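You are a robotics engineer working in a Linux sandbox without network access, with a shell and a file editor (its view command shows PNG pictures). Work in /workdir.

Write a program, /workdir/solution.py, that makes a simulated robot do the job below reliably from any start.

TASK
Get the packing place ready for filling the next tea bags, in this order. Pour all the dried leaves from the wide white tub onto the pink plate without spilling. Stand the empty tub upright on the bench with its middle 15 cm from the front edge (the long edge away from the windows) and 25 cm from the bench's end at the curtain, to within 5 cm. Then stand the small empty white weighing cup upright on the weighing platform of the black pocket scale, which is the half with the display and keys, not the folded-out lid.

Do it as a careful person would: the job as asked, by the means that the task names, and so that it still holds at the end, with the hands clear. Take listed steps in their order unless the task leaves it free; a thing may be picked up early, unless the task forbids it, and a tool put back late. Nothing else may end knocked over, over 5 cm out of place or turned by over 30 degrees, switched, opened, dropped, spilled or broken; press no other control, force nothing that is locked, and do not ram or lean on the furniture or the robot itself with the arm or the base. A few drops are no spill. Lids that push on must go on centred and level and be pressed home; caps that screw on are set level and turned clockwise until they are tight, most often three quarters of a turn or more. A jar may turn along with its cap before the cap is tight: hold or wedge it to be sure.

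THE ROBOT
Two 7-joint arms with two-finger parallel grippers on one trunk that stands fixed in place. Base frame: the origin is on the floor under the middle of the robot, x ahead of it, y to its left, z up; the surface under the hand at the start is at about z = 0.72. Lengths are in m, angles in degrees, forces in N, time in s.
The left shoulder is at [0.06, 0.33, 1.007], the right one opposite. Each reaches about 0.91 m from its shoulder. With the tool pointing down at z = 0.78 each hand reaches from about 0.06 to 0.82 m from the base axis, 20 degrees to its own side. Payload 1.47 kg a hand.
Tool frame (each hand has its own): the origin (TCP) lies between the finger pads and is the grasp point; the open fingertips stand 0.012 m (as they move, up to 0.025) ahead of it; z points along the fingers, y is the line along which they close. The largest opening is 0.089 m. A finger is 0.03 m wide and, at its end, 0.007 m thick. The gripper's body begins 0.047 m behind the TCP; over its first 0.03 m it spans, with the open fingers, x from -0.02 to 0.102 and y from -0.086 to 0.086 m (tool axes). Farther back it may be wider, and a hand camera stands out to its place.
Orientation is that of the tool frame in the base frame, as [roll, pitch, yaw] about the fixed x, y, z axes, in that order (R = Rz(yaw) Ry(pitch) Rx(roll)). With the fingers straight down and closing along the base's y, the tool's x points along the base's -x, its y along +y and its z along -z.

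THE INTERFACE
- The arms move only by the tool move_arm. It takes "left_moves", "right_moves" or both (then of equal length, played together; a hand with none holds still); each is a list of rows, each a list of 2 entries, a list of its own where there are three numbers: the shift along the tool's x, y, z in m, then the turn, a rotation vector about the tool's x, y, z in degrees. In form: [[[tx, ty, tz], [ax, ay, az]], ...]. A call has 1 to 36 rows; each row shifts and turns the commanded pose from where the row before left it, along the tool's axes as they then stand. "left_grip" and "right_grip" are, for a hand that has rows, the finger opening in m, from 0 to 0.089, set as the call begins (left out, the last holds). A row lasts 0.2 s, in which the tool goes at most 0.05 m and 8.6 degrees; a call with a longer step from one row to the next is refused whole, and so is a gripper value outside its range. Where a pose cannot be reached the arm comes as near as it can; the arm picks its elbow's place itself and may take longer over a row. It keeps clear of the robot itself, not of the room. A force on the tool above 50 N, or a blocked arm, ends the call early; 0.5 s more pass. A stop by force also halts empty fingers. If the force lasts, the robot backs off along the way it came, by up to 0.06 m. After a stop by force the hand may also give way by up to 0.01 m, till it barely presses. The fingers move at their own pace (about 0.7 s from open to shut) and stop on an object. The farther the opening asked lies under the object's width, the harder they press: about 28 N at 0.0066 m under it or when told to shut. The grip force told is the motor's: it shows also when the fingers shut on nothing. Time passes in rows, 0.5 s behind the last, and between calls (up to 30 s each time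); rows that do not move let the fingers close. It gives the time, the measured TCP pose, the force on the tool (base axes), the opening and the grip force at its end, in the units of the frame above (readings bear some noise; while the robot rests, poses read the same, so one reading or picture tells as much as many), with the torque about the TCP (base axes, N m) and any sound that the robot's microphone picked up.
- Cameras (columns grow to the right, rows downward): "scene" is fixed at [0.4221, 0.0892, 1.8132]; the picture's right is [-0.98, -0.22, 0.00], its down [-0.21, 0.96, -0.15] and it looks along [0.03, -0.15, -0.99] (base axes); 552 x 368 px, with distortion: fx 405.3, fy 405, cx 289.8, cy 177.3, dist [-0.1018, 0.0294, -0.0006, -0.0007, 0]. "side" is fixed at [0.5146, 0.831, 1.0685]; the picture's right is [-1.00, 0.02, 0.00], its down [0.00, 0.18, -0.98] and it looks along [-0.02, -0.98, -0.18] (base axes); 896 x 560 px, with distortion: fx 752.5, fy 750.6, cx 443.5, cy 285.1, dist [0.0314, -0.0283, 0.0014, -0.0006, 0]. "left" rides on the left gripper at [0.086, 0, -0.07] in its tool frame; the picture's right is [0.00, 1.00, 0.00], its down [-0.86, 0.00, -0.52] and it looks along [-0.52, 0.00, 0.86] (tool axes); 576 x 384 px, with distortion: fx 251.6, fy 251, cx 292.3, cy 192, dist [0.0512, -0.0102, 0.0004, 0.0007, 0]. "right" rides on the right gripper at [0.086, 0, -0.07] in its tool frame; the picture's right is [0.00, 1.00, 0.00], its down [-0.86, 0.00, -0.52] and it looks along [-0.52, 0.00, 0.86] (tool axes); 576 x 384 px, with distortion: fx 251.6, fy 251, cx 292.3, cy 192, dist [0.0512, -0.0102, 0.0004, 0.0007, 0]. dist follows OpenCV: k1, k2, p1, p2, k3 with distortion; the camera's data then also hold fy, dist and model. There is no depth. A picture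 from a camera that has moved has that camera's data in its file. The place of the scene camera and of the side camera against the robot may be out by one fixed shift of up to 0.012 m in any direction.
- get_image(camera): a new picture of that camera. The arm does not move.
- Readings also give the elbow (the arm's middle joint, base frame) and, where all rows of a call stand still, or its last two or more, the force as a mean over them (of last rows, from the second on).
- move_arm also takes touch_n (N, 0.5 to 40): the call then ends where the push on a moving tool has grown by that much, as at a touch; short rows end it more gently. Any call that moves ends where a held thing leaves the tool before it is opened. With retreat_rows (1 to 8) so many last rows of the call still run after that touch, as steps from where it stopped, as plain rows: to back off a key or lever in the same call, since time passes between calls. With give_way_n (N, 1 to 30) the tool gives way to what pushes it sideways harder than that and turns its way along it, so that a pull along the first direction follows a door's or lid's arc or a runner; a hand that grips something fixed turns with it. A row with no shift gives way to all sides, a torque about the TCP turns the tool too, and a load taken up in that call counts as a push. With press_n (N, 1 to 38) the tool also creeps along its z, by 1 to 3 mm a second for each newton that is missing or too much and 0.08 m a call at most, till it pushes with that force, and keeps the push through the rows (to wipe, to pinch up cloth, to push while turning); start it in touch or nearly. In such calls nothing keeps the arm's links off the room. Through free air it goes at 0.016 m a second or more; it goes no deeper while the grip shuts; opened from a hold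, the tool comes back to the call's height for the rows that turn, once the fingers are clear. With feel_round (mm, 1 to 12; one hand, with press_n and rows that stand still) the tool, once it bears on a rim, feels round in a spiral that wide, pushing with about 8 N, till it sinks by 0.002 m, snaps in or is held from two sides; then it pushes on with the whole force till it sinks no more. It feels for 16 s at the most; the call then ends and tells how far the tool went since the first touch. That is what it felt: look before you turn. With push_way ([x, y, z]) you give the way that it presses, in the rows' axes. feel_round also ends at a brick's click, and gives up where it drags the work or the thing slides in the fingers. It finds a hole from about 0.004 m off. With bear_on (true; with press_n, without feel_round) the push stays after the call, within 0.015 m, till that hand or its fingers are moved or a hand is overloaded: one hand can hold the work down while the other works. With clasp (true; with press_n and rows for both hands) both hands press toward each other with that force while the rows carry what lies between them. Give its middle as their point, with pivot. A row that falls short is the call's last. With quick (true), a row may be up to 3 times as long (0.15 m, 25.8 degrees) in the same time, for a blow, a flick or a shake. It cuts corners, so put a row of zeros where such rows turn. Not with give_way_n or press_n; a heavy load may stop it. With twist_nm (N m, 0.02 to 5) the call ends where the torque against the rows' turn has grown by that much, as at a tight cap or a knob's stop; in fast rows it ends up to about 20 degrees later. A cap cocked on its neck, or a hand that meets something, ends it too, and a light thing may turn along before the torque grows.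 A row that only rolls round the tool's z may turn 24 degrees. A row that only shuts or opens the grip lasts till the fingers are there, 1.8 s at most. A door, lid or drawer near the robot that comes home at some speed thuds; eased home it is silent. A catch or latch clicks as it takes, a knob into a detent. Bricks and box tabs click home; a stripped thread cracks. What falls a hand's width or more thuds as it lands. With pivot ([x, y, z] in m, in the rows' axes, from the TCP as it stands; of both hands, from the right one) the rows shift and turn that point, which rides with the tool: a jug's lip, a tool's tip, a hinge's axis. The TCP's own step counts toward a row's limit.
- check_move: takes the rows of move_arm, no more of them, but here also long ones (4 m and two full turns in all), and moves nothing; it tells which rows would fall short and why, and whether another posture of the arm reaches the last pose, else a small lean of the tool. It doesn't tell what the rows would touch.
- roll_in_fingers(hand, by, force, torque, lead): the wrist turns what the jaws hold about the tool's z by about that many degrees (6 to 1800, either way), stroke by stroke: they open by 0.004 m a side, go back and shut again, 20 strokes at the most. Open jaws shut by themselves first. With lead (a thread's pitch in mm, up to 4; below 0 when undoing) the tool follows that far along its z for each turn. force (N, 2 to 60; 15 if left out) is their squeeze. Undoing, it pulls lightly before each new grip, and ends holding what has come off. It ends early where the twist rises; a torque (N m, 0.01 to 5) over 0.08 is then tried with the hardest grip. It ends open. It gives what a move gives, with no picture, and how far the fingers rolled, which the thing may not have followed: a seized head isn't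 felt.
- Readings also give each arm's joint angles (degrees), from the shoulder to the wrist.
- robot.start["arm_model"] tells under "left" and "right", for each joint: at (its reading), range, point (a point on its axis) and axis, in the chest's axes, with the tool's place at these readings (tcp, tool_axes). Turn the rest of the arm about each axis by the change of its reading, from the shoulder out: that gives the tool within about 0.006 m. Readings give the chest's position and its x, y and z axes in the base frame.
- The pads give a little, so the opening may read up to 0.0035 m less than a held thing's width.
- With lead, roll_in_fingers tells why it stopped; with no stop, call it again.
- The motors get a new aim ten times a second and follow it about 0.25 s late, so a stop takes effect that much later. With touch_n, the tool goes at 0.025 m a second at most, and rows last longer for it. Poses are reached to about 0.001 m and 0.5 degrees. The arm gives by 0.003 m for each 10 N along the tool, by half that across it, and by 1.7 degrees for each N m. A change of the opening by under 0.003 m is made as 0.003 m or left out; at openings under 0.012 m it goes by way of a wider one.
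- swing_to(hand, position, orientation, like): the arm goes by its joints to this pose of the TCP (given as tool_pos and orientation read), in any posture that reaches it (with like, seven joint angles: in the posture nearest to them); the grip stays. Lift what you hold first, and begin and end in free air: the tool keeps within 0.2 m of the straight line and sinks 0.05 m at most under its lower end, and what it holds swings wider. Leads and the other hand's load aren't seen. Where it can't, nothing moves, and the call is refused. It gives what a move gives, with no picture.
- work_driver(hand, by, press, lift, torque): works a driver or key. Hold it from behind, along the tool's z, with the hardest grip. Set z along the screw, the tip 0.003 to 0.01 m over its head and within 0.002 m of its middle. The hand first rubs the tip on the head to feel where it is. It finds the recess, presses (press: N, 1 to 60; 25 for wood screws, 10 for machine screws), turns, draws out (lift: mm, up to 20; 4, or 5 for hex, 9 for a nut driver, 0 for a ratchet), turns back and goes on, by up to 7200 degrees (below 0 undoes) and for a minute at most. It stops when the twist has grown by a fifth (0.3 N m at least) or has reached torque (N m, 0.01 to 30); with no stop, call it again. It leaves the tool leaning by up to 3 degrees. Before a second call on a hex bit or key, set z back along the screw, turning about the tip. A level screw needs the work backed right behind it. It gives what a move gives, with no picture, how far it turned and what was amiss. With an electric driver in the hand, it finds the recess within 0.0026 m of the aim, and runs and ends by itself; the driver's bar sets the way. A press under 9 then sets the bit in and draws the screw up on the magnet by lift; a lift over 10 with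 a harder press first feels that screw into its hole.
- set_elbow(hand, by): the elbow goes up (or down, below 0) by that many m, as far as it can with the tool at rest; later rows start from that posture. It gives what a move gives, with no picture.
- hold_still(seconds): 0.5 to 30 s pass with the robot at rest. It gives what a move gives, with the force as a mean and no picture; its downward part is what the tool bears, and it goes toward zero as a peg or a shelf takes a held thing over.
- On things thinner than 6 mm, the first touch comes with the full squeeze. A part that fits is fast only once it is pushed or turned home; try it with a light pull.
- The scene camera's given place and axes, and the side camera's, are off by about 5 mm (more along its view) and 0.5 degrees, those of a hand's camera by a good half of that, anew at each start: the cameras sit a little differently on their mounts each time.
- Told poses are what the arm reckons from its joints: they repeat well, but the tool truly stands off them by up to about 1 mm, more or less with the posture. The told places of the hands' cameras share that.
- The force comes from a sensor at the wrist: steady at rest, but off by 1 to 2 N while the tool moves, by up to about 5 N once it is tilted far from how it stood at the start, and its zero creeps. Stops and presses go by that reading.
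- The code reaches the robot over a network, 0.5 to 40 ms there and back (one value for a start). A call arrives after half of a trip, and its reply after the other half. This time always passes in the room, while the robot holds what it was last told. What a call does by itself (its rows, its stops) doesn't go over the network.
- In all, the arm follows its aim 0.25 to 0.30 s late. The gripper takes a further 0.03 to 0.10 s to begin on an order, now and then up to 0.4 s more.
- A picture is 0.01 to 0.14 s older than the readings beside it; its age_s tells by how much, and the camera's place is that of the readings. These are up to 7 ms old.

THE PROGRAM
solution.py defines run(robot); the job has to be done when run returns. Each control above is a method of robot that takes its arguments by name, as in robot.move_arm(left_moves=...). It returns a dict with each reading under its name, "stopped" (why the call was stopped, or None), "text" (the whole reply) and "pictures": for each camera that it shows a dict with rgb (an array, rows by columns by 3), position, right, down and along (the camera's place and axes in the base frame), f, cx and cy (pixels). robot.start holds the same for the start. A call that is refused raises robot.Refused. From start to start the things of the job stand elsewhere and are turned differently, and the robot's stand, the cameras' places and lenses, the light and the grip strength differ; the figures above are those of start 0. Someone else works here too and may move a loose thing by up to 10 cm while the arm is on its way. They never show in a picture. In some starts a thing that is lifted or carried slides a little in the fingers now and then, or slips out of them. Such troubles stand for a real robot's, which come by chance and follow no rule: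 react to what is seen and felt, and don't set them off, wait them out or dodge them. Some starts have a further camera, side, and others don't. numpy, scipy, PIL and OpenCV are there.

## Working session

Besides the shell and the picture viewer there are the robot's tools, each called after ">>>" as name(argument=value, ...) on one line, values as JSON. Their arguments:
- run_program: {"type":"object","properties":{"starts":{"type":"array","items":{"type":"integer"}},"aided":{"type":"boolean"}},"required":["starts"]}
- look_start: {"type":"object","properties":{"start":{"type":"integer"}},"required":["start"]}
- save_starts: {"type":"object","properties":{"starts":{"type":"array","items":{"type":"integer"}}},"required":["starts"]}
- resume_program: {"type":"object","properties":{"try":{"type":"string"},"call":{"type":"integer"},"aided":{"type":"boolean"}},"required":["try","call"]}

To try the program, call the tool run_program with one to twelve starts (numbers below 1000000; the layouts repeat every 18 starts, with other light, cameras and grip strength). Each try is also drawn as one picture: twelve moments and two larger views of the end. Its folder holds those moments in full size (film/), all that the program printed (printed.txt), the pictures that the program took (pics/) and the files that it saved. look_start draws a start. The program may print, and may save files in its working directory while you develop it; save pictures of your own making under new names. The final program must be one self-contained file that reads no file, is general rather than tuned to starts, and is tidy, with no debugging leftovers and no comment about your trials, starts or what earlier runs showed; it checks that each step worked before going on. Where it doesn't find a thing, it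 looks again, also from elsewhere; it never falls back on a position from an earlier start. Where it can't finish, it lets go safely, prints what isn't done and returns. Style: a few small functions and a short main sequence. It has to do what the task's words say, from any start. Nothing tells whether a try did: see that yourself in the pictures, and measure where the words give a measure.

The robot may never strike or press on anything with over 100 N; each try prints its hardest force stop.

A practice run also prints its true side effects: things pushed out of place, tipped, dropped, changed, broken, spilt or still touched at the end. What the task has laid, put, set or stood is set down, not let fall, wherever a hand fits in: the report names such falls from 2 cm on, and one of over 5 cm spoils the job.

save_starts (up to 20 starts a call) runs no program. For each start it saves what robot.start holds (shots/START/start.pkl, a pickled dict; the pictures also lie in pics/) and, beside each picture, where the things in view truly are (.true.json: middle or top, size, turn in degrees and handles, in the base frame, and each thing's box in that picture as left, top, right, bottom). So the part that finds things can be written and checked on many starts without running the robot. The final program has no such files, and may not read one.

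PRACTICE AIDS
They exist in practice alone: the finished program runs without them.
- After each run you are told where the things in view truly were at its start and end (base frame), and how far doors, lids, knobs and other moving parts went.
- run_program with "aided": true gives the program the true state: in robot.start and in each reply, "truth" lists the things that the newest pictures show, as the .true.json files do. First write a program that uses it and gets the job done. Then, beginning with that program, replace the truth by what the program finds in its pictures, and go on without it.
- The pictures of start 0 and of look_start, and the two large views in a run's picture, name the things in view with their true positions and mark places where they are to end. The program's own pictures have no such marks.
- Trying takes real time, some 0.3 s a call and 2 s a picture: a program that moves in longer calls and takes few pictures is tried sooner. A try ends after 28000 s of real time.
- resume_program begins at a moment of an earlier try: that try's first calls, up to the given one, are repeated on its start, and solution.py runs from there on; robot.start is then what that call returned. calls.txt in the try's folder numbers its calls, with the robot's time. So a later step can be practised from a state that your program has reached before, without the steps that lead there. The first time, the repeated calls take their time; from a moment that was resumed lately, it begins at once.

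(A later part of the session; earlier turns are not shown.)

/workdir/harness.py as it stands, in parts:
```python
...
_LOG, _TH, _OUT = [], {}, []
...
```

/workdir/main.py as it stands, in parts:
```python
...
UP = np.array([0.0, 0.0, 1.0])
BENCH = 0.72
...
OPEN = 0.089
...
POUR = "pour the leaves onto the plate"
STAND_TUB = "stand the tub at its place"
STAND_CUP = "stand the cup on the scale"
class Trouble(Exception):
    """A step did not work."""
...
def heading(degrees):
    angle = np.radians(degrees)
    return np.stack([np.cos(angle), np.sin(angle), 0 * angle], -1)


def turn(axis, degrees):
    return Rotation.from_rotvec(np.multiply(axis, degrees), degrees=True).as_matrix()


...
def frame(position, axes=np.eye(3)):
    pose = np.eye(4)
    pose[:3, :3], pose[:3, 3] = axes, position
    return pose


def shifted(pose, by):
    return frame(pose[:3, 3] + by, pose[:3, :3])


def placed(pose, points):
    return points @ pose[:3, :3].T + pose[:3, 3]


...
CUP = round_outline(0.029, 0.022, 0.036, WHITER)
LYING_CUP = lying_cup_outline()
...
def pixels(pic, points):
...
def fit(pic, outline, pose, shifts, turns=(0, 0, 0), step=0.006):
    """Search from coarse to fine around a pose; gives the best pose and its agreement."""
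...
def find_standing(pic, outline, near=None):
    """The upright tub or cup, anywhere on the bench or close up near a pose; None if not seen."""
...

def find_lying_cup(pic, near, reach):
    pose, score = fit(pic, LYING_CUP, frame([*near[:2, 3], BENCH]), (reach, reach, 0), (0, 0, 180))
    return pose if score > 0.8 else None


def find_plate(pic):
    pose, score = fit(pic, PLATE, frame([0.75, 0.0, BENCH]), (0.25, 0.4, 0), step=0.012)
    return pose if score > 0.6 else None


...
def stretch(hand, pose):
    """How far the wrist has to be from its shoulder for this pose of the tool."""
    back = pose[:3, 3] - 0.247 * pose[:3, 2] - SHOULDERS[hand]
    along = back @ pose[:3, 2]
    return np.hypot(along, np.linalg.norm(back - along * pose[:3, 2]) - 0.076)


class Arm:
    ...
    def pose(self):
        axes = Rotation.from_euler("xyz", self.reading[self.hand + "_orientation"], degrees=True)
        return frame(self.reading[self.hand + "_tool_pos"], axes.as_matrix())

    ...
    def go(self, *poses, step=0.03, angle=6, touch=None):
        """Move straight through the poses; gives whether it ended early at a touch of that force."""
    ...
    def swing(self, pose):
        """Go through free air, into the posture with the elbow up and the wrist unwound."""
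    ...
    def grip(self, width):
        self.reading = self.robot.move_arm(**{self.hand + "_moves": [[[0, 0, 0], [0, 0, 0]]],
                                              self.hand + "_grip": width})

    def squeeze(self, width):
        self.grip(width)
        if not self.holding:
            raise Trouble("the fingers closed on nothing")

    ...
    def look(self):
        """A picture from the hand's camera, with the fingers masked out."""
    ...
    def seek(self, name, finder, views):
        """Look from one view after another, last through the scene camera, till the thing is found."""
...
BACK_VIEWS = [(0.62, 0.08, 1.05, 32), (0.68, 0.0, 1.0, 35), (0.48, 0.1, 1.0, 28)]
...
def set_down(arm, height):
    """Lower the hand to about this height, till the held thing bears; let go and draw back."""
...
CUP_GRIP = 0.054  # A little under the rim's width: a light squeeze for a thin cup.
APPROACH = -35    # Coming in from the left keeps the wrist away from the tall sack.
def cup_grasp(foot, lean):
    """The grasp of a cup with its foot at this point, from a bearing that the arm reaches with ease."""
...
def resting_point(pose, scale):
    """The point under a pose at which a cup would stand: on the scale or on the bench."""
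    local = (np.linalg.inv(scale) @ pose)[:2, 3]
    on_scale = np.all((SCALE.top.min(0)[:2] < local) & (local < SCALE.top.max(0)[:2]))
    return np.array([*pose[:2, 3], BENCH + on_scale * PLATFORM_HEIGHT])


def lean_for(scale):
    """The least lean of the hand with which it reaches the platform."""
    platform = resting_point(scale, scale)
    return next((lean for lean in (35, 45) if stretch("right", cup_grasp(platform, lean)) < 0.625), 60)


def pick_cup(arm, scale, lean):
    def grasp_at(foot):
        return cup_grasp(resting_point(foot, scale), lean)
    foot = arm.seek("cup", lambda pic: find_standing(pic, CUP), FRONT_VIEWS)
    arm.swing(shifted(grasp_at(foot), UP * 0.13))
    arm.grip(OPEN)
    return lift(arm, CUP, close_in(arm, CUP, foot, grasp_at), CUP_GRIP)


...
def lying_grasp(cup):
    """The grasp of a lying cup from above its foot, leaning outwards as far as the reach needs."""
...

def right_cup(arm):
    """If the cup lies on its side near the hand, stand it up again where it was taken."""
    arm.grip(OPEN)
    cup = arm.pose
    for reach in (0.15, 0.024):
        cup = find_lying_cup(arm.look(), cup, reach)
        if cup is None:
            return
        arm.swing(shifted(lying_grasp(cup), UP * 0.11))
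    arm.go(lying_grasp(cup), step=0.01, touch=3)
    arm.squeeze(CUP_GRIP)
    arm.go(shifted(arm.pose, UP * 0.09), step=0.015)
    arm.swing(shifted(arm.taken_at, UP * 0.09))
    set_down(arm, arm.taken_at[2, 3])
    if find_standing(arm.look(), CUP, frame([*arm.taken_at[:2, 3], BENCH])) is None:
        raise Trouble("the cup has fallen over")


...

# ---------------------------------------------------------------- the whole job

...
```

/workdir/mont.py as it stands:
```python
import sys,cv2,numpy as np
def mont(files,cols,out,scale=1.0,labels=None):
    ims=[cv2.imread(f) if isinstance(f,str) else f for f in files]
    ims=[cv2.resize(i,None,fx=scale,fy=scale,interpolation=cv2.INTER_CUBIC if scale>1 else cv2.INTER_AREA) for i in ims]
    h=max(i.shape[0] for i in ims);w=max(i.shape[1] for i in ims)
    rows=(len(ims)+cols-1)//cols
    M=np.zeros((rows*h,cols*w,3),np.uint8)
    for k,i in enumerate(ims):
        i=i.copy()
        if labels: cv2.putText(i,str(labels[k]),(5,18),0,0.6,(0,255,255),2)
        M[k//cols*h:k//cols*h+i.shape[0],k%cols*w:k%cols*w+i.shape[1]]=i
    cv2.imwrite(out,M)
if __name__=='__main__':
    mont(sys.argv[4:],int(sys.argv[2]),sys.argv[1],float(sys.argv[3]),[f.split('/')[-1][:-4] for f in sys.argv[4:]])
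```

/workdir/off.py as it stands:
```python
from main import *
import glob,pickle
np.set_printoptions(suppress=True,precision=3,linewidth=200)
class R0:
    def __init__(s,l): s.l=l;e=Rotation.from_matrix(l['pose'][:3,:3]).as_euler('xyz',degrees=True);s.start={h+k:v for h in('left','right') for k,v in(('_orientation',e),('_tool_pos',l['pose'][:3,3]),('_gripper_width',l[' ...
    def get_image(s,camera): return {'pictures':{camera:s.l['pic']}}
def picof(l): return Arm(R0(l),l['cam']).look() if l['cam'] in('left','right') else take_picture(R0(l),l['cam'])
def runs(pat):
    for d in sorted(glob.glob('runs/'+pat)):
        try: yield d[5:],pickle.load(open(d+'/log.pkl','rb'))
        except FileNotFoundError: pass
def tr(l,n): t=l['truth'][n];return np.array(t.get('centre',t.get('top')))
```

```bash
cd /workdir && cat > drop.py <<'E'

# ================= development only: skip the tub and tip the cup out of the hand once
_rng = np.random.default_rng()
_stand_cup, _dropped = stand_cup, []
def tub_job(arm, to_do):
    to_do.remove(POUR); to_do.remove(STAND_TUB)
def stand_cup(arm, held, scale, lean):
    if _dropped: return _stand_cup(arm, held, scale, lean)
    _dropped.append(1)
    goal = cup_grasp(resting_point(scale, scale) + UP * 0.03 - 0.06 * heading(APPROACH), lean)
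    u = _rng.uniform(0.1, 1)
    p = arm.pose[:3, 3] * (1 - u) + goal[:3, 3] * u
    base = cup_grasp(np.array([p[0], p[1], BENCH + 0.055]), lean)
    arm.go(base)
    for _ in range(200):
        az = _rng.uniform(0, 360); R = turn(heading(az), _rng.uniform(50, 65)) @ base[:3, :3]
        T = frame(base[:3, 3], R)
        body = placed(T, np.array([[x, y, -0.047] for x in (-0.02, 0.102) for y in (-0.086, 0.086)]))
        if 0.3 < stretch('right', T) < 0.63 and R[2, 2] < -0.3 and body[:, 2].min() > BENCH + 0.035 and placed(T, np.array([0, 0, -0.25]))[1] > -0.3: break
    with suppress(Trouble): arm.go(T)
    arm.grip(OPEN)
    arm.go(shifted(base, UP * 0.05))
    _OUT.append('   DROPPED u %.2f az %.0f' % (u, az))
    raise Trouble('dev drop')
E
cat main.py harness.py drop.py > solution.py; cat > rr.py <<'E'
import sys,glob
for d in sorted(glob.glob('runs/%s*'%sys.argv[1])):
    print(d[5:]);on=0
    for l in open(d+'/out.txt'):
        if 'DROPPED' in l: on=1
        if on and any(k in l for k in('TRUE cup','LYING','TROUBLE','REFUSED','Error','DROPPED')) and 'dev drop' not in l or on and 'right_cup' in l and 'stopped' in l: print('  ',l.strip()[:150])
E
```

```text
(no output)
```

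>>> run_program(starts=[218,219,220,221,222,223], aided=true)

```text
start 218: the program ran to its end; ended at 66 s after 49 calls; force stops 0; side effects: none; picture: runs/019_start218/film.png
truly, at the start (base frame, m): leaf tub middle [0.466, 0.257, 0.748], turned 96.0 degrees; plastic plate middle [0.765, 0.06, 0.734], turned -90.0 degrees; packing bench top [0.585, -0.26, 0.72], turned -90.0 degrees; weighing cup middle [0.406, -0.251, 0.738], turned 138.0 degrees; scale platform top [0.849, -0.224, 0.74], turned -99.0 degrees; dried leaf middle [0.652, 0.244, 0.724], turned -15.0 degrees; dried leaf middle [0.645, 0.298, 0.724], turned 15.0 degrees; unsealed tea bag middle [0.599, 0.063, 0.725], its own corners [[0.621, 0.103, 0.726], [0.567, 0.096, 0.726], [0.577, 0.026, 0.725], [0.631, 0.034, 0.725]], 100% lying open; dried leaf middle [0.721, 0.304, 0.724], turned -28.0 degrees; dried leaf middle [0.586, -0.012, 0.724], turned 8.0 degrees; dried leaf middle [0.574, -0.024, 0.724], turned 45.0 degrees; crimping iron jaw middle [0.601, -0.093, 0.735], turned to 16.0 degrees (shut 16.0, open 0.0)
truly, at the end (base frame, m): leaf tub middle [0.466, 0.257, 0.748], turned 96.0 degrees; plastic plate middle [0.765, 0.06, 0.734], turned -90.0 degrees; packing bench top [0.585, -0.26, 0.72], turned -90.0 degrees; weighing cup middle [0.849, -0.222, 0.758], turned 177.0 degrees; scale platform top [0.849, -0.224, 0.74], turned -99.0 degrees; scale tare key middle [0.809, -0.235, 0.737], slid to -0.0 (shut 0.0, open 0.002); scale power key middle [0.798, -0.234, 0.737], slid to -0.0 (shut 0.0, open 0.002); pocket scale middle [0.836, -0.22, 0.732], turned -99.0 degrees; dried leaf middle [0.822, -0.179, 0.724], turned -60.0 degrees; scale lid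 middle [0.827, -0.28, 0.739], turned to 180.0 degrees (shut 0.0, open 180.0); dry stalk middle [0.747, -0.241, 0.724], turned -90.0 degrees; dried leaf middle [0.739, -0.259, 0.724], turned 10.0 degrees; filter bag pack middle [0.959, -0.12, 0.739], turned -85.0 degrees; leaf sack middle [0.727, -0.407, 0.908], turned -90.0 degrees; empty plastic bag middle [0.888, -0.35, 0.73], its own corners [[0.832, -0.316, 0.728], [0.847, -0.393, 0.729], [0.947, -0.384, 0.732], [0.916, -0.307, 0.729]], 95% lying open; kraft pouch middle [0.982, -0.206, 0.728], its own corners [[1.04, -0.248, 0.728], [1.043, -0.168, 0.728], [0.928, -0.164, 0.728], [0.925, -0.244, 0.728]], 100% lying open
truly, parts that move: crimping iron jaw turns from 16 (shut) to 0 (open) degrees: 16 at the start, 16 to 16 on the way, 16 at the end; scale power key slides from 0 (shut) to 2 (open) mm: -0 at the start, -0 to -0 on the way, -0 at the end; scale tare key slides from 0 (shut) to 2 (open) mm: -0 at the start, -0 to -0 on the way, -0 at the end; scale lid turns from 0 (shut) to 180 (open) degrees: 180 at the start, 180 to 180 on the way, 180 at the end; crimping iron switch slides from 0 (shut) to 7 (open) mm: 7 at the start, 7 to 7 on the way, 7 at the end

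start 219: the program ran to its end; ended at 68 s after 49 calls; force stops 0; side effects: none; picture: runs/019_start219/film.png
truly, at the start (base frame, m): leaf tub middle [0.339, 0.178, 0.748], turned -26.0 degrees; plastic plate middle [0.765, 0.06, 0.734], turned -90.0 degrees; packing bench top [0.585, -0.26, 0.72], turned -90.0 degrees; weighing cup middle [0.317, -0.224, 0.738], turned 68.0 degrees; scale platform top [0.493, -0.12, 0.737], turned 69.0 degrees; pocket scale middle [0.505, -0.127, 0.728], turned 69.0 degrees; scale tare key middle [0.534, -0.118, 0.734], slid to -0.0 (shut 0.0, open 0.002); scale power key middle [0.545, -0.122, 0.734], slid to -0.0 (shut 0.0, open 0.002); scale lid middle [0.527, -0.07, 0.735], turned to 180.0 degrees (shut 0.0, open 180.0)
truly, at the end (base frame, m): leaf tub middle [0.339, 0.178, 0.748], turned -26.0 degrees; plastic plate middle [0.765, 0.06, 0.734], turned -90.0 degrees; packing bench top [0.585, -0.26, 0.72], turned -90.0 degrees; weighing cup middle [0.493, -0.119, 0.755], turned 127.0 degrees; scale platform top [0.493, -0.12, 0.737], turned 69.0 degrees; pocket scale middle [0.505, -0.127, 0.728], turned 69.0 degrees; scale lid middle [0.527, -0.07, 0.735], turned to 180.0 degrees (shut 0.0, open 180.0); scale tare key middle [0.534, -0.118, 0.734], slid to -0.0 (shut 0.0, open 0.002); scale power key middle [0.545, -0.122, 0.734], slid to -0.0 (shut 0.0, open 0.002); crimping iron jaw middle [0.601, -0.093, 0.735], turned to 16.0 degrees (shut 16.0, open 0.0); dried leaf middle [0.574, -0.024, 0.724], turned 45.0 degrees; dried leaf middle [0.586, -0.012, 0.724], turned 8.0 degrees; crimping iron switch middle [0.639, -0.131, 0.747], slid to 0.007 (shut 0.0, open 0.007); mini crimping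 iron middle [0.632, -0.112, 0.735], turned 93.0 degrees; unsealed tea bag middle [0.599, 0.063, 0.725], its own corners [[0.621, 0.103, 0.726], [0.567, 0.096, 0.726], [0.577, 0.027, 0.725], [0.631, 0.034, 0.725]], 100% lying open; dry stalk middle [0.747, -0.241, 0.724], turned -90.0 degrees
truly, parts that move: scale tare key slides from 0 (shut) to 2 (open) mm: -0 at the start, -0 to -0 on the way, -0 at the end; scale power key slides from 0 (shut) to 2 (open) mm: -0 at the start, -0 to -0 on the way, -0 at the end; scale lid turns from 0 (shut) to 180 (open) degrees: 180 at the start, 180 to 180 on the way, 180 at the end; crimping iron switch slides from 0 (shut) to 7 (open) mm: 7 at the start, 7 to 7 on the way, 7 at the end; crimping iron jaw turns from 16 (shut) to 0 (open) degrees: 16 at the start, 16 to 16 on the way, 16 at the end

start 220: the program ran to its end; ended at 68 s after 52 calls; force stops 0; side effects: none; picture: runs/019_start220/film.png
truly, at the start (base frame, m): leaf tub middle [0.49, 0.267, 0.748], turned 137.0 degrees; plastic plate middle [0.765, 0.06, 0.734], turned -90.0 degrees; packing bench top [0.585, -0.26, 0.72], turned -90.0 degrees; weighing cup middle [0.46, -0.094, 0.738], turned -139.0 degrees; scale platform top [0.77, -0.144, 0.74], turned -3.0 degrees; dried leaf middle [0.645, 0.298, 0.724], turned 15.0 degrees; dried leaf middle [0.701, 0.378, 0.724], turned -55.0 degrees; dried leaf middle [0.721, 0.305, 0.724], turned -28.0 degrees; curtain middle [0.861, 0.555, 1.041], its own corners [[0.677, 0.562, 0.464], [1.04, 0.568, 0.464], [1.047, 0.564, 1.62], [0.678, 0.557, 1.62]], 2% lying open; stiff sealed sachet middle [0.852, 0.357, 0.769], turned -97.0 degrees; stiff sealed sachet middle [0.853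, 0.37, 0.769], turned -97.0 degrees; stiff sealed sachet middle [0.853, 0.377, 0.769], turned -97.0 degrees; stiff sealed sachet middle [0.854, 0.36, 0.769], turned -97.0 degrees; stiff sealed sachet middle [0.854, 0.383, 0.769], turned -97.0 degrees; sealed sachet middle [0.857, 0.352, 0.769], its own corners [[0.801, 0.367, 0.808], [0.799, 0.35, 0.73], [0.913, 0.337, 0.73], [0.915, 0.353, 0.808]], 30% lying open; stiff sealed sachet middle [0.855, 0.393, 0.769], turned -97.0 degrees
truly, at the end (base frame, m): leaf tub middle [0.49, 0.267, 0.748], turned 137.0 degrees; plastic plate middle [0.765, 0.06, 0.734], turned -90.0 degrees; packing bench top [0.585, -0.26, 0.72], turned -90.0 degrees; weighing cup middle [0.772, -0.143, 0.758], turned -170.0 degrees; scale platform top [0.77, -0.144, 0.74], turned -3.0 degrees; pocket scale middle [0.767, -0.157, 0.732], turned -3.0 degrees; scale tare key middle [0.784, -0.183, 0.737], slid to -0.0 (shut 0.0, open 0.002); scale power key middle [0.784, -0.194, 0.737], slid to -0.0 (shut 0.0, open 0.002); scale lid middle [0.828, -0.161, 0.739], turned to 180.0 degrees (shut 0.0, open 180.0); crimping iron switch middle [0.639, -0.131, 0.747], slid to 0.007 (shut 0.0, open 0.007); mini crimping iron middle [0.632, -0.112, 0.735], turned 93.0 degrees; dry stalk middle [0.747, -0.241, 0.724], turned -90.0 degrees; dried leaf middle [0.739, -0.259, 0.724], turned 10.0 degrees; crimping iron jaw middle [0.601, -0.093, 0.735], turned to 16.0 degrees (shut 16.0, open 0.0); plastic spoon middle [0.769, 0.026, 0.73], turned 71.0 degrees; dried leaf middle [0.918, -0.072, 0.724], turned -125.0 degrees
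truly, parts that move: crimping iron jaw turns from 16 (shut) to 0 (open) degrees: 16 at the start, 16 to 16 on the way, 16 at the end; scale tare key slides from 0 (shut) to 2 (open) mm: -0 at the start, -0 to -0 on the way, -0 at the end; scale power key slides from 0 (shut) to 2 (open) mm: -0 at the start, -0 to -0 on the way, -0 at the end; scale lid turns from 0 (shut) to 180 (open) degrees: 180 at the start, 180 to 180 on the way, 180 at the end; crimping iron switch slides from 0 (shut) to 7 (open) mm: 7 at the start, 7 to 7 on the way, 7 at the end

start 221: the program ran to its end; ended at 125 s after 87 calls; force stops 0; side effects: weigh cup tipped; picture: runs/019_start221/film.png
truly, at the start (base frame, m): leaf tub middle [0.528, 0.223, 0.748], turned 20.0 degrees; plastic plate middle [0.815, 0.06, 0.734], turned -90.0 degrees; packing bench top [0.635, -0.26, 0.72], turned -90.0 degrees; weighing cup middle [0.578, -0.059, 0.738], turned 180.0 degrees; scale platform top [0.857, -0.236, 0.74], turned 106.0 degrees; unsealed tea bag middle [0.649, 0.063, 0.725], its own corners [[0.671, 0.103, 0.726], [0.617, 0.096, 0.726], [0.627, 0.026, 0.725], [0.681, 0.034, 0.725]], 100% lying open; dried leaf middle [0.702, 0.244, 0.724], turned -15.0 degrees; crimping iron jaw middle [0.651, -0.093, 0.735], turned to 16.0 degrees (shut 16.0, open 0.0); dried leaf middle [0.695, 0.298, 0.724], turned 15.0 degrees; dried leaf middle [0.624, -0.024, 0.724], turned 45.0 degrees; mini crimping iron middle [0.682, -0.112, 0.735], turned 93.0 degrees; dried leaf middle [0.636, -0.012, 0.724], turned 8.0 degrees; dried leaf middle [0.771, 0.304, 0.724], turned -28.0 degrees
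truly, at the end (base frame, m): leaf tub middle [0.528, 0.223, 0.748], turned 20.0 degrees; plastic plate middle [0.815, 0.06, 0.734], turned -90.0 degrees; packing bench top [0.635, -0.26, 0.72], turned -90.0 degrees; weighing cup middle [0.75, -0.157, 0.747], turned 54.0 degrees; scale platform top [0.857, -0.236, 0.74], turned 106.0 degrees; leaf sack middle [0.774, -0.426, 0.908], turned -92.0 degrees; crimping iron cord middle [0.702, -0.54, 0.729]
truly, parts that move: crimping iron jaw turns from 16 (shut) to 0 (open) degrees: 16 at the start, 16 to 16 on the way, 16 at the end; scale lid turns from 0 (shut) to 180 (open) degrees: 180 at the start, 180 to 180 on the way, 180 at the end; scale tare key slides from 0 (shut) to 2 (open) mm: -0 at the start, -0 to -0 on the way, -0 at the end; scale power key slides from 0 (shut) to 2 (open) mm: -0 at the start, -0 to -0 on the way, -0 at the end; crimping iron switch slides from 0 (shut) to 7 (open) mm: 7 at the start, 7 to 7 on the way, 7 at the end
Stopped: the cup was not found. Not done: stand the cup on the scale.

start 222: the program ran to its end; ended at 99 s after 61 calls; force stops 0; side effects: none; picture: runs/019_start222/film.png
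truly, at the start (base frame, m): leaf tub middle [0.375, 0.164, 0.748], turned 162.0 degrees; plastic plate middle [0.815, 0.06, 0.734], turned -90.0 degrees; packing bench top [0.635, -0.26, 0.72], turned -90.0 degrees; weighing cup middle [0.336, -0.094, 0.738], turned -166.0 degrees; scale platform top [0.777, -0.12, 0.74], turned -96.0 degrees; crimping iron jaw middle [0.651, -0.093, 0.735], turned to 16.0 degrees (shut 16.0, open 0.0); crimping iron switch middle [0.689, -0.131, 0.747], slid to 0.007 (shut 0.0, open 0.007); dried leaf middle [0.624, -0.024, 0.724], turned 45.0 degrees; mini crimping iron middle [0.682, -0.112, 0.735], turned 93.0 degrees; dried leaf middle [0.636, -0.012, 0.724], turned 8.0 degrees; scale power key middle [0.726, -0.132, 0.737], slid to -0.0 (shut 0.0, open 0.002); scale tare key middle [0.737, -0.133, 0.737], slid to -0.0 (shut 0.0, open 0.002); scale lid middle [0.758, -0.177, 0.739], turned to 180.0 degrees (shut 0.0, open 180.0); unsealed tea bag middle [0.649, 0.063, 0.725], its own corners [[0.671, 0.103, 0.726], [0.617, 0.096, 0.726], [0.627, 0.026, 0.725], [0.681, 0.034, 0.725]], 100% lying open; pocket scale middle [0.764, -0.117, 0.732], turned -96.0 degrees; leaf sack middle [0.777, -0.407, 0.908], turned -90.0 degrees
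truly, at the end (base frame, m): leaf tub middle [0.375, 0.164, 0.748], turned 162.0 degrees; plastic plate middle [0.815, 0.06, 0.734], turned -90.0 degrees; packing bench top [0.635, -0.26, 0.72], turned -90.0 degrees; weighing cup middle [0.777, -0.12, 0.758], turned -109.0 degrees; scale platform top [0.777, -0.12, 0.74], turned -96.0 degrees; scale tare key middle [0.737, -0.133, 0.737], slid to -0.0 (shut 0.0, open 0.002); scale power key middle [0.726, -0.132, 0.737], slid to -0.0 (shut 0.0, open 0.002); crimping iron switch middle [0.689, -0.131, 0.747], slid to 0.007 (shut 0.0, open 0.007); pocket scale middle [0.764, -0.117, 0.732], turned -96.0 degrees; scale lid middle [0.758, -0.177, 0.739], turned to 180.0 degrees (shut 0.0, open 180.0); mini crimping iron middle [0.682, -0.112, 0.735], turned 93.0 degrees; crimping iron jaw middle [0.651, -0.093, 0.735], turned to 16.0 degrees (shut 16.0, open 0.0); dried leaf middle [0.872, -0.179, 0.724], turned -60.0 degrees; dry stalk middle [0.797, -0.241, 0.724], turned -90.0 degrees; dried leaf middle [0.624, -0.024, 0.724], turned 45.0 degrees; plastic spoon middle [0.819, 0.025, 0.73], turned 71.0 degrees
truly, parts that move: crimping iron jaw turns from 16 (shut) to 0 (open) degrees: 16 at the start, 16 to 16 on the way, 16 at the end; crimping iron switch slides from 0 (shut) to 7 (open) mm: 7 at the start, 7 to 7 on the way, 7 at the end; scale power key slides from 0 (shut) to 2 (open) mm: -0 at the start, -0 to -0 on the way, -0 at the end; scale tare key slides from 0 (shut) to 2 (open) mm: -0 at the start, -0 to -0 on the way, -0 at the end; scale lid turns from 0 (shut) to 180 (open) degrees: 180 at the start, 180 to 180 on the way, 180 at the end

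start 223: the program ran to its end; ended at 65 s after 49 calls; force stops 0; side effects: none; picture: runs/019_start223/film.png
truly, at the start (base frame, m): leaf tub middle [0.392, -0.039, 0.748], turned -153.0 degrees; plastic plate middle [0.815, 0.01, 0.734], turned -90.0 degrees; packing bench top [0.635, -0.31, 0.72], turned -90.0 degrees; weighing cup middle [0.504, -0.288, 0.738], turned -47.0 degrees; scale platform top [0.752, -0.172, 0.74], turned 6.0 degrees; unsealed tea bag middle [0.649, 0.013, 0.725], its own corners [[0.671, 0.053, 0.726], [0.617, 0.046, 0.726], [0.627, -0.024, 0.725], [0.681, -0.016, 0.725]], 100% lying open; dried leaf middle [0.636, -0.062, 0.724], turned 8.0 degrees; dried leaf middle [0.624, -0.074, 0.724], turned 45.0 degrees; crimping iron jaw middle [0.651, -0.143, 0.735], turned to 16.0 degrees (shut 16.0, open 0.0); crimping iron switch middle [0.689, -0.181, 0.747], slid to 0.007 (shut 0.0, open 0.007)
truly, at the end (base frame, m): leaf tub middle [0.392, -0.039, 0.748], turned -153.0 degrees; plastic plate middle [0.815, 0.01, 0.734], turned -90.0 degrees; packing bench top [0.635, -0.31, 0.72], turned -90.0 degrees; weighing cup middle [0.752, -0.171, 0.758], turned 10.0 degrees; scale platform top [0.752, -0.172, 0.74], turned 6.0 degrees; crimping iron switch middle [0.689, -0.181, 0.747], slid to 0.007 (shut 0.0, open 0.007); mini crimping iron middle [0.682, -0.162, 0.735], turned 93.0 degrees; pocket scale middle [0.751, -0.185, 0.732], turned 6.0 degrees; scale tare key middle [0.772, -0.208, 0.737], slid to -0.0 (shut 0.0, open 0.002); scale power key middle [0.774, -0.219, 0.737], slid to -0.0 (shut 0.0, open 0.002); scale lid middle [0.812, -0.179, 0.739], turned to 180.0 degrees (shut 0.0, open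 180.0); crimping iron jaw middle [0.651, -0.143, 0.735], turned to 16.0 degrees (shut 16.0, open 0.0); dried leaf middle [0.636, -0.062, 0.724], turned 8.0 degrees; dried leaf middle [0.624, -0.074, 0.724], turned 45.0 degrees; dry stalk middle [0.797, -0.291, 0.724], turned -90.0 degrees; dried leaf middle [0.872, -0.229, 0.724], turned -60.0 degrees
truly, parts that move: crimping iron jaw turns from 16 (shut) to 0 (open) degrees: 16 at the start, 16 to 16 on the way, 16 at the end; crimping iron switch slides from 0 (shut) to 7 (open) mm: 7 at the start, 7 to 7 on the way, 7 at the end; scale tare key slides from 0 (shut) to 2 (open) mm: -0 at the start, -0 to -0 on the way, -0 at the end; scale power key slides from 0 (shut) to 2 (open) mm: -0 at the start, -0 to -0 on the way, -0 at the end; scale lid turns from 0 (shut) to 180 (open) degrees: 180 at the start, 180 to 180 on the way, 180 at the end
```

```bash
cd /workdir && python3 rr.py 019
```

```text
019_start218
   DROPPED u 0.52 az 88
   TRUE cup [ 0.583 -0.21   0.741] yaw 177.0 tilt 0
   fit LYING_CUP [ 0.6492 -0.1411  0.72  ] tilt 0 yaw 11 score 0.42
   TRUE cup [ 0.583 -0.211  0.785] yaw 177.0 tilt 1
   TRUE cup [ 0.764 -0.166  0.786] yaw 177.0 tilt 1
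   TRUE cup [ 0.799 -0.191  0.787] yaw 177.0 tilt 1
   TRUE cup [ 0.849 -0.222  0.758] yaw 177.0 tilt 0
019_start219
   DROPPED u 0.16 az 41
   TRUE cup [ 0.331 -0.163  0.738] yaw 95.0 tilt 0
   fit LYING_CUP [ 0.3338 -0.1617  0.72  ] tilt 0 yaw -83 score 0.28
   TRUE cup [ 0.333 -0.162  0.783] yaw 97.0 tilt 0
   TRUE cup [ 0.404 -0.053  0.783] yaw 126.0 tilt 0
   TRUE cup [ 0.445 -0.082  0.783] yaw 126.0 tilt 0
   TRUE cup [ 0.493 -0.119  0.755] yaw 127.0 tilt 0
019_start220
   DROPPED u 0.20 az 98
   TRUE cup [ 0.487 -0.084  0.738] yaw -171.0 tilt 0
   fit LYING_CUP [0.5907 0.0392 0.72  ] tilt 0 yaw -103 score 0.88
   fit LYING_CUP [0.5989 0.0609 0.72  ] tilt 0 yaw 91 score 0.73
   TRUE cup [ 0.488 -0.084  0.783] yaw -170.0 tilt 0
   TRUE cup [ 0.682 -0.079  0.783] yaw -170.0 tilt 0
   TRUE cup [ 0.723 -0.108  0.782] yaw -170.0 tilt 0
   TRUE cup [ 0.772 -0.143  0.758] yaw -170.0 tilt 0
019_start221
   DROPPED u 0.99 az 354
   TRUE cup [ 0.75  -0.157  0.747] yaw 54.0 tilt 77
   fit LYING_CUP [ 0.7321 -0.1456  0.72  ] tilt 0 yaw 143 score 0.96
   fit LYING_CUP [ 0.7422 -0.1505  0.72  ] tilt 0 yaw 141 score 0.46
   TROUBLE pick_cup>seek ('the cup was not found',)
   fit LYING_CUP [ 0.2481 -0.4025  0.72  ] tilt 0 yaw -176 score 0.33
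   TROUBLE pick_cup>seek ('the cup was not found',)
   fit LYING_CUP [ 0.2479 -0.4026  0.72  ] tilt 0 yaw -177 score 0.33
   TROUBLE pick_cup>seek ('the cup was not found',)
   fit LYING_CUP [ 0.26   -0.3806  0.72  ] tilt 0 yaw 94 score 0.31
   TROUBLE pick_cup>seek ('the cup was not found',)
019_start222
   DROPPED u 0.28 az 35
   TRUE cup [ 0.358 -0.071  0.744] yaw 69.0 tilt 78
   fit LYING_CUP [ 0.3442 -0.061   0.72  ] tilt 0 yaw 156 score 1.00
   fit LYING_CUP [ 0.3416 -0.067   0.72  ] tilt 0 yaw 156 score 0.91
   32 right_cup>set_down>go t60.1 r p[0.3348, -0.0896, 0.7596] q[32, 14, 24, 144, -61, 48, 148] F[0.3, 0.5, 0.1] w0.0547 g2.8 stopped in row 35 (right ha
   TRUE cup [ 0.324 -0.085  0.738] yaw -112.0 tilt 0
   TRUE cup [ 0.326 -0.083  0.783] yaw -114.0 tilt 0
   TRUE cup [ 0.689 -0.055  0.782] yaw -109.0 tilt 0
   TRUE cup [ 0.73  -0.082  0.784] yaw -108.0 tilt 0
   TRUE cup [ 0.777 -0.12   0.758] yaw -109.0 tilt 0
019_start223
   DROPPED u 0.31 az 90
   TRUE cup [ 0.547 -0.231  0.738] yaw 6.0 tilt 0
   fit LYING_CUP [ 0.7123 -0.1474  0.72  ] tilt 0 yaw -46 score 0.53
   TRUE cup [ 0.546 -0.232  0.783] yaw 6.0 tilt 0
   TRUE cup [ 0.666 -0.111  0.784] yaw 6.0 tilt 0
   TRUE cup [ 0.703 -0.138  0.783] yaw 6.0 tilt 0
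   TRUE cup [ 0.752 -0.171  0.758] yaw 10.0 tilt 0
```

```bash
cd /workdir && grep -n "right_cup\|stand_cup" runs/019_start221/out.txt | cut -c1-170 | head -9;  grep -n "right_cup" runs/019_start222/out.txt | cut -c1-150 | head -16; cat > t1.py <<'E'
from off import *
from mont import mont
ims=[];lab=[]
for p in ('019_start221','019_start222','019_start220'):
  for d,L in runs(p):
    for i,l in [(i,l) for i,l in enumerate(L) if 'right_cup' in l['tag']][:2]:
        im=l['pic']['rgb'][...,::-1].copy()
        for u,v in pixels(l['pic'],placed(l['fits'][0][1],np.vstack([LYING_CUP.top,LYING_CUP.foot]))): cv2.circle(im,(int(u),int(v)),1,(0,0,255),-1)
        ims.append(im);lab.append(d+' '+str(i)); print(d,i,l['truth'].get('leaf sack',{}).get('centre'))
mont(ims,3,'v/a.png',0.8,lab)
E
python3 t1.py
```

```text
42:24 stand_cup>go t30.5 r p[0.8028, -0.1993, 0.8071] q[35, 57, -28, 77, -31, 27, 84] F[-0.3, 1.2, 0.0] w0.0563 g5.0  
43:25 stand_cup>go t33.1 r p[0.8054, -0.2019, 0.808] q[-18, 57, 30, 92, -18, -6, 64] F[0.7, 2.4, 0.9] w0.0563 g5.3  
44:26 stand_cup>grip t34.2 r p[0.8048, -0.2025, 0.8067] q[-18, 57, 30, 92, -18, -6, 64] F[0.4, 2.8, 1.5] w0.0887 g0.1  
45:27 stand_cup>go t36.8 r p[0.8042, -0.2035, 0.8568] q[33, 51, -25, 77, -33, 31, 82] F[0.3, 0.4, -0.3] w0.0887 g0.1  
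47:   TROUBLE stand_cup ('dev drop',)
49:29 right_cup>grip t38.5 r p[0.8041, -0.2034, 0.8885] q[32, 48, -24, 77, -32, 34, 79] F[0.2, 0.5, -0.4] w0.0887 g0.1  
50:30 right_cup>look pic#9
53:31 right_cup>swing t44.5 r p[0.7366, -0.1479, 0.8603] q[29, 45, -14, 76, -9, 50, -118] F[0.0, 0.5, 0.0] w0.0887 g0.0  
54:32 right_cup>look pic#10
38:23 right_cup>grip t32.1 r p[0.4417, -0.085, 0.8894] q[17, 1, 29, 134, -48, 50, 115] F[0.1, 0.4, 0.2] w0.0885 g0.0  
39:24 right_cup>look pic#6
42:25 right_cup>swing t38.9 r p[0.3484, -0.0629, 0.8607] q[60, -8, -9, 146, -33, 40, -81] F[0.0, 0.3, 0.1] w0.0885 g0.0  
43:26 right_cup>look pic#7
45:27 right_cup>swing t39.7 r p[0.3461, -0.0688, 0.8608] q[59, -9, -9, 147, -33, 40, -80] F[-0.1, 0.5, 0.0] w0.0885 g0.0  
46:28 right_cup>go t44.7 r p[0.3458, -0.0691, 0.7511] q[62, 11, -16, 148, -48, 22, -64] F[-0.1, 0.3, 0.1] w0.0885 g0.1  
47:29 right_cup>squeeze>grip t45.9 r p[0.3457, -0.0692, 0.7512] q[62, 11, -16, 148, -48, 22, -64] F[-0.1, 0.2, 0.2] w0.0547 g2.4  
48:30 right_cup>go t47.6 r p[0.3466, -0.0691, 0.8415] q[61, -6, -12, 148, -36, 37, -78] F[-0.2, 0.2, -0.1] w0.0547 g3.2  
49:31 right_cup>swing t52.5 r p[0.335, -0.09, 0.8409] q[31, -2, 27, 146, -45, 52, 131] F[0.1, 0.4, 0.1] w0.0547 g2.9  
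50:32 right_cup>set_down>go t60.1 r p[0.3348, -0.0896, 0.7596] q[32, 14, 24, 144, -61, 48, 148] F[0.3, 0.5, 0.1] w0.0547 g2.8 stopped in row 35 (right
51:33 right_cup>set_down>grip t61.0 r p[0.3349, -0.0896, 0.7596] q[32, 14, 24, 144, -61, 48, 148] F[0.3, 0.7, 0.1] w0.0844 g0.1  
52:34 right_cup>set_down>go t63.6 r p[0.3165, -0.0747, 0.833] q[33, 0, 29, 145, -44, 53, 135] F[0.1, 0.5, 0.1] w0.0844 g0.1  
53:35 right_cup>look pic#8
019_start221 9 [0.774, -0.426, 0.908]
019_start221 10 [0.774, -0.426, 0.908]
019_start222 6 [0.777, -0.407, 0.908]
019_start222 7 [0.777, -0.407, 0.908]
019_start220 6 [0.727, -0.407, 0.908]
019_start220 7 [0.727, -0.407, 0.908]
```

View /workdir/v/a.png

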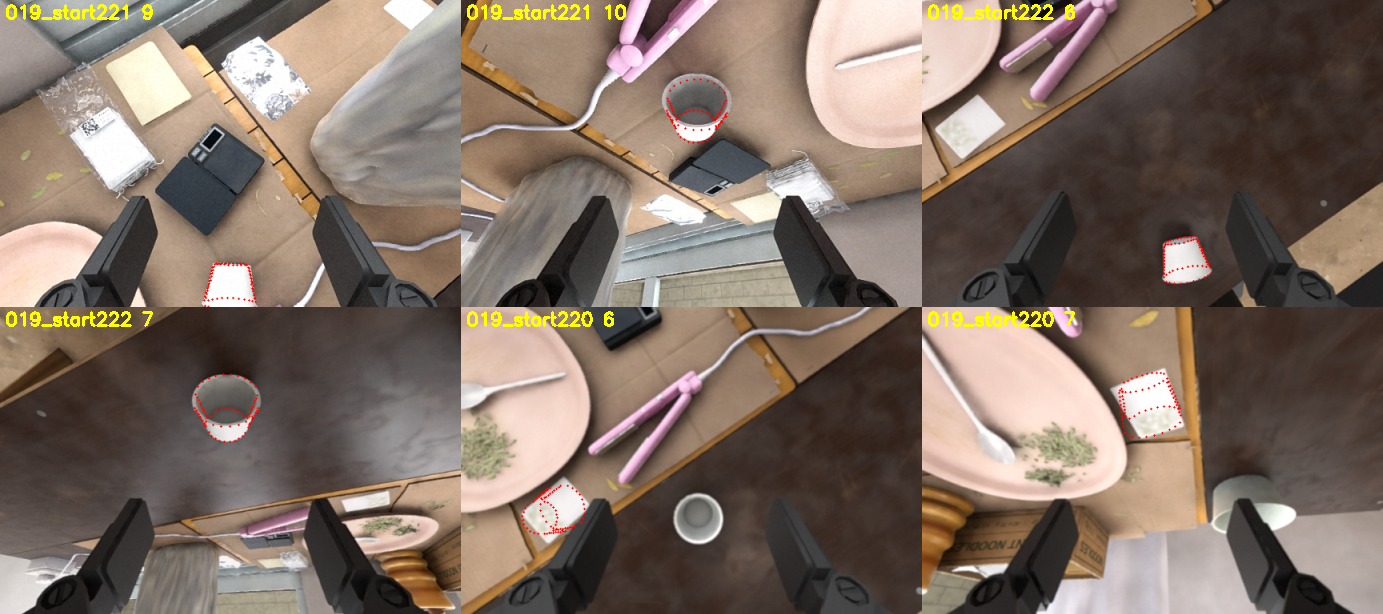

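```bash
cd /workdir && python3 - <<'E'
s=open('main.py').read()
def rep(a,b,new):
    global s
    s=s.replace(s[s.index(a):s.index(b)],new)
rep('def find_lying_cup(','def find_plate(','''def find_lying_cup(pic, point, reach):
    pose, score = fit(pic, LYING_CUP, frame(point), (reach, reach, 0), (0, 0, 180))
    return pose if score > 0.8 else None


''')
rep('def lean_for(','def pick_cup(','''def lean_for(point):
    """The least lean of the hand with which it reaches a cup standing at this point."""
    return next((lean for lean in (35, 45) if stretch("right", cup_grasp(point, lean)) < 0.625), 60)


''')
rep('def right_cup(','# ---------------------------------------------------------------- the whole job','''def right_cup(arm, near, scale):
    """If the cup lies on its side near a pose, stand it up again where it was taken."""
    arm.grip(OPEN)
    cup = near
    for height, reach in ((0.22, 0.15), (0.13, 0.024)):
        point = resting_point(cup, scale)
        arm.swing(shifted(cup_grasp(point, lean_for(point)), UP * height))
        cup = find_lying_cup(arm.look(), point, reach)
        if cup is None:
            return
    arm.swing(shifted(lying_grasp(cup), UP * 0.11))
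    arm.go(lying_grasp(cup), step=0.01, touch=3)
    arm.squeeze(CUP_GRIP)
    arm.go(shifted(arm.pose, UP * 0.09), step=0.015)
    arm.swing(shifted(arm.taken_at, UP * 0.09))
    set_down(arm, arm.taken_at[2, 3])
    if find_standing(arm.look(), CUP, frame(resting_point(arm.taken_at, scale))) is None:
        raise Trouble("the cup has fallen over")


def cup_job(arm, to_do):
    left_off_at = arm.pose
    scale = arm.seek("scale", find_scale, BACK_VIEWS)
    if arm.taken_at is not None:
        right_cup(arm, left_off_at, scale)
    lean = lean_for(resting_point(scale, scale))
    held = pick_cup(arm, scale, lean)
    stand_cup(arm, held, scale, lean)
    to_do.remove(STAND_CUP)


''')
open('main.py','w').write(s)
d=open('drop.py').read()
d=d.replace("_rng.uniform(50, 65)","_rng.uniform(68, 85)").replace("BENCH + 0.055]","BENCH + 0.045]").replace("R[2, 2] < -0.3","R[2, 2] < -0.35").replace("range(200)","range(2000)").replace("BENCH + 0.035","BENCH + 0.03")
d=d.replace("u = _rng.uniform(0.1, 1)","u = _rng.uniform(0.1, 0.9)")
d=d.replace("    arm.go(base)\n","    arm.go(base); b0 = _rng.uniform(-150, 100)\n").replace("@ base[:3, :3]\n","@ turn(UP, _rng.uniform(-100, 130)) @ base[:3, :3]\n")
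d=d.replace("    with suppress(Trouble): arm.go(T)\n","    arm.go(shifted(base, UP * 0.08))\n    with suppress(Trouble): arm.swing(shifted(T, UP * 0.08)); arm.go(T)\n").replace("    arm.go(shifted(base, UP * 0.05))\n","    with suppress(Trouble): arm.go(shifted(arm.pose, UP * 0.08))\n")
open('drop.py','w').write(d)
E
cat main.py harness.py drop.py > solution.py; sed -i "s/if on and any(k in l for k in('TRUE cup',/if on and ('TRUE cup' in l and ' 0.78' not in l[-30:]) or on and any(k in l for k in(/" rr.py
```

```text
(no output)
```

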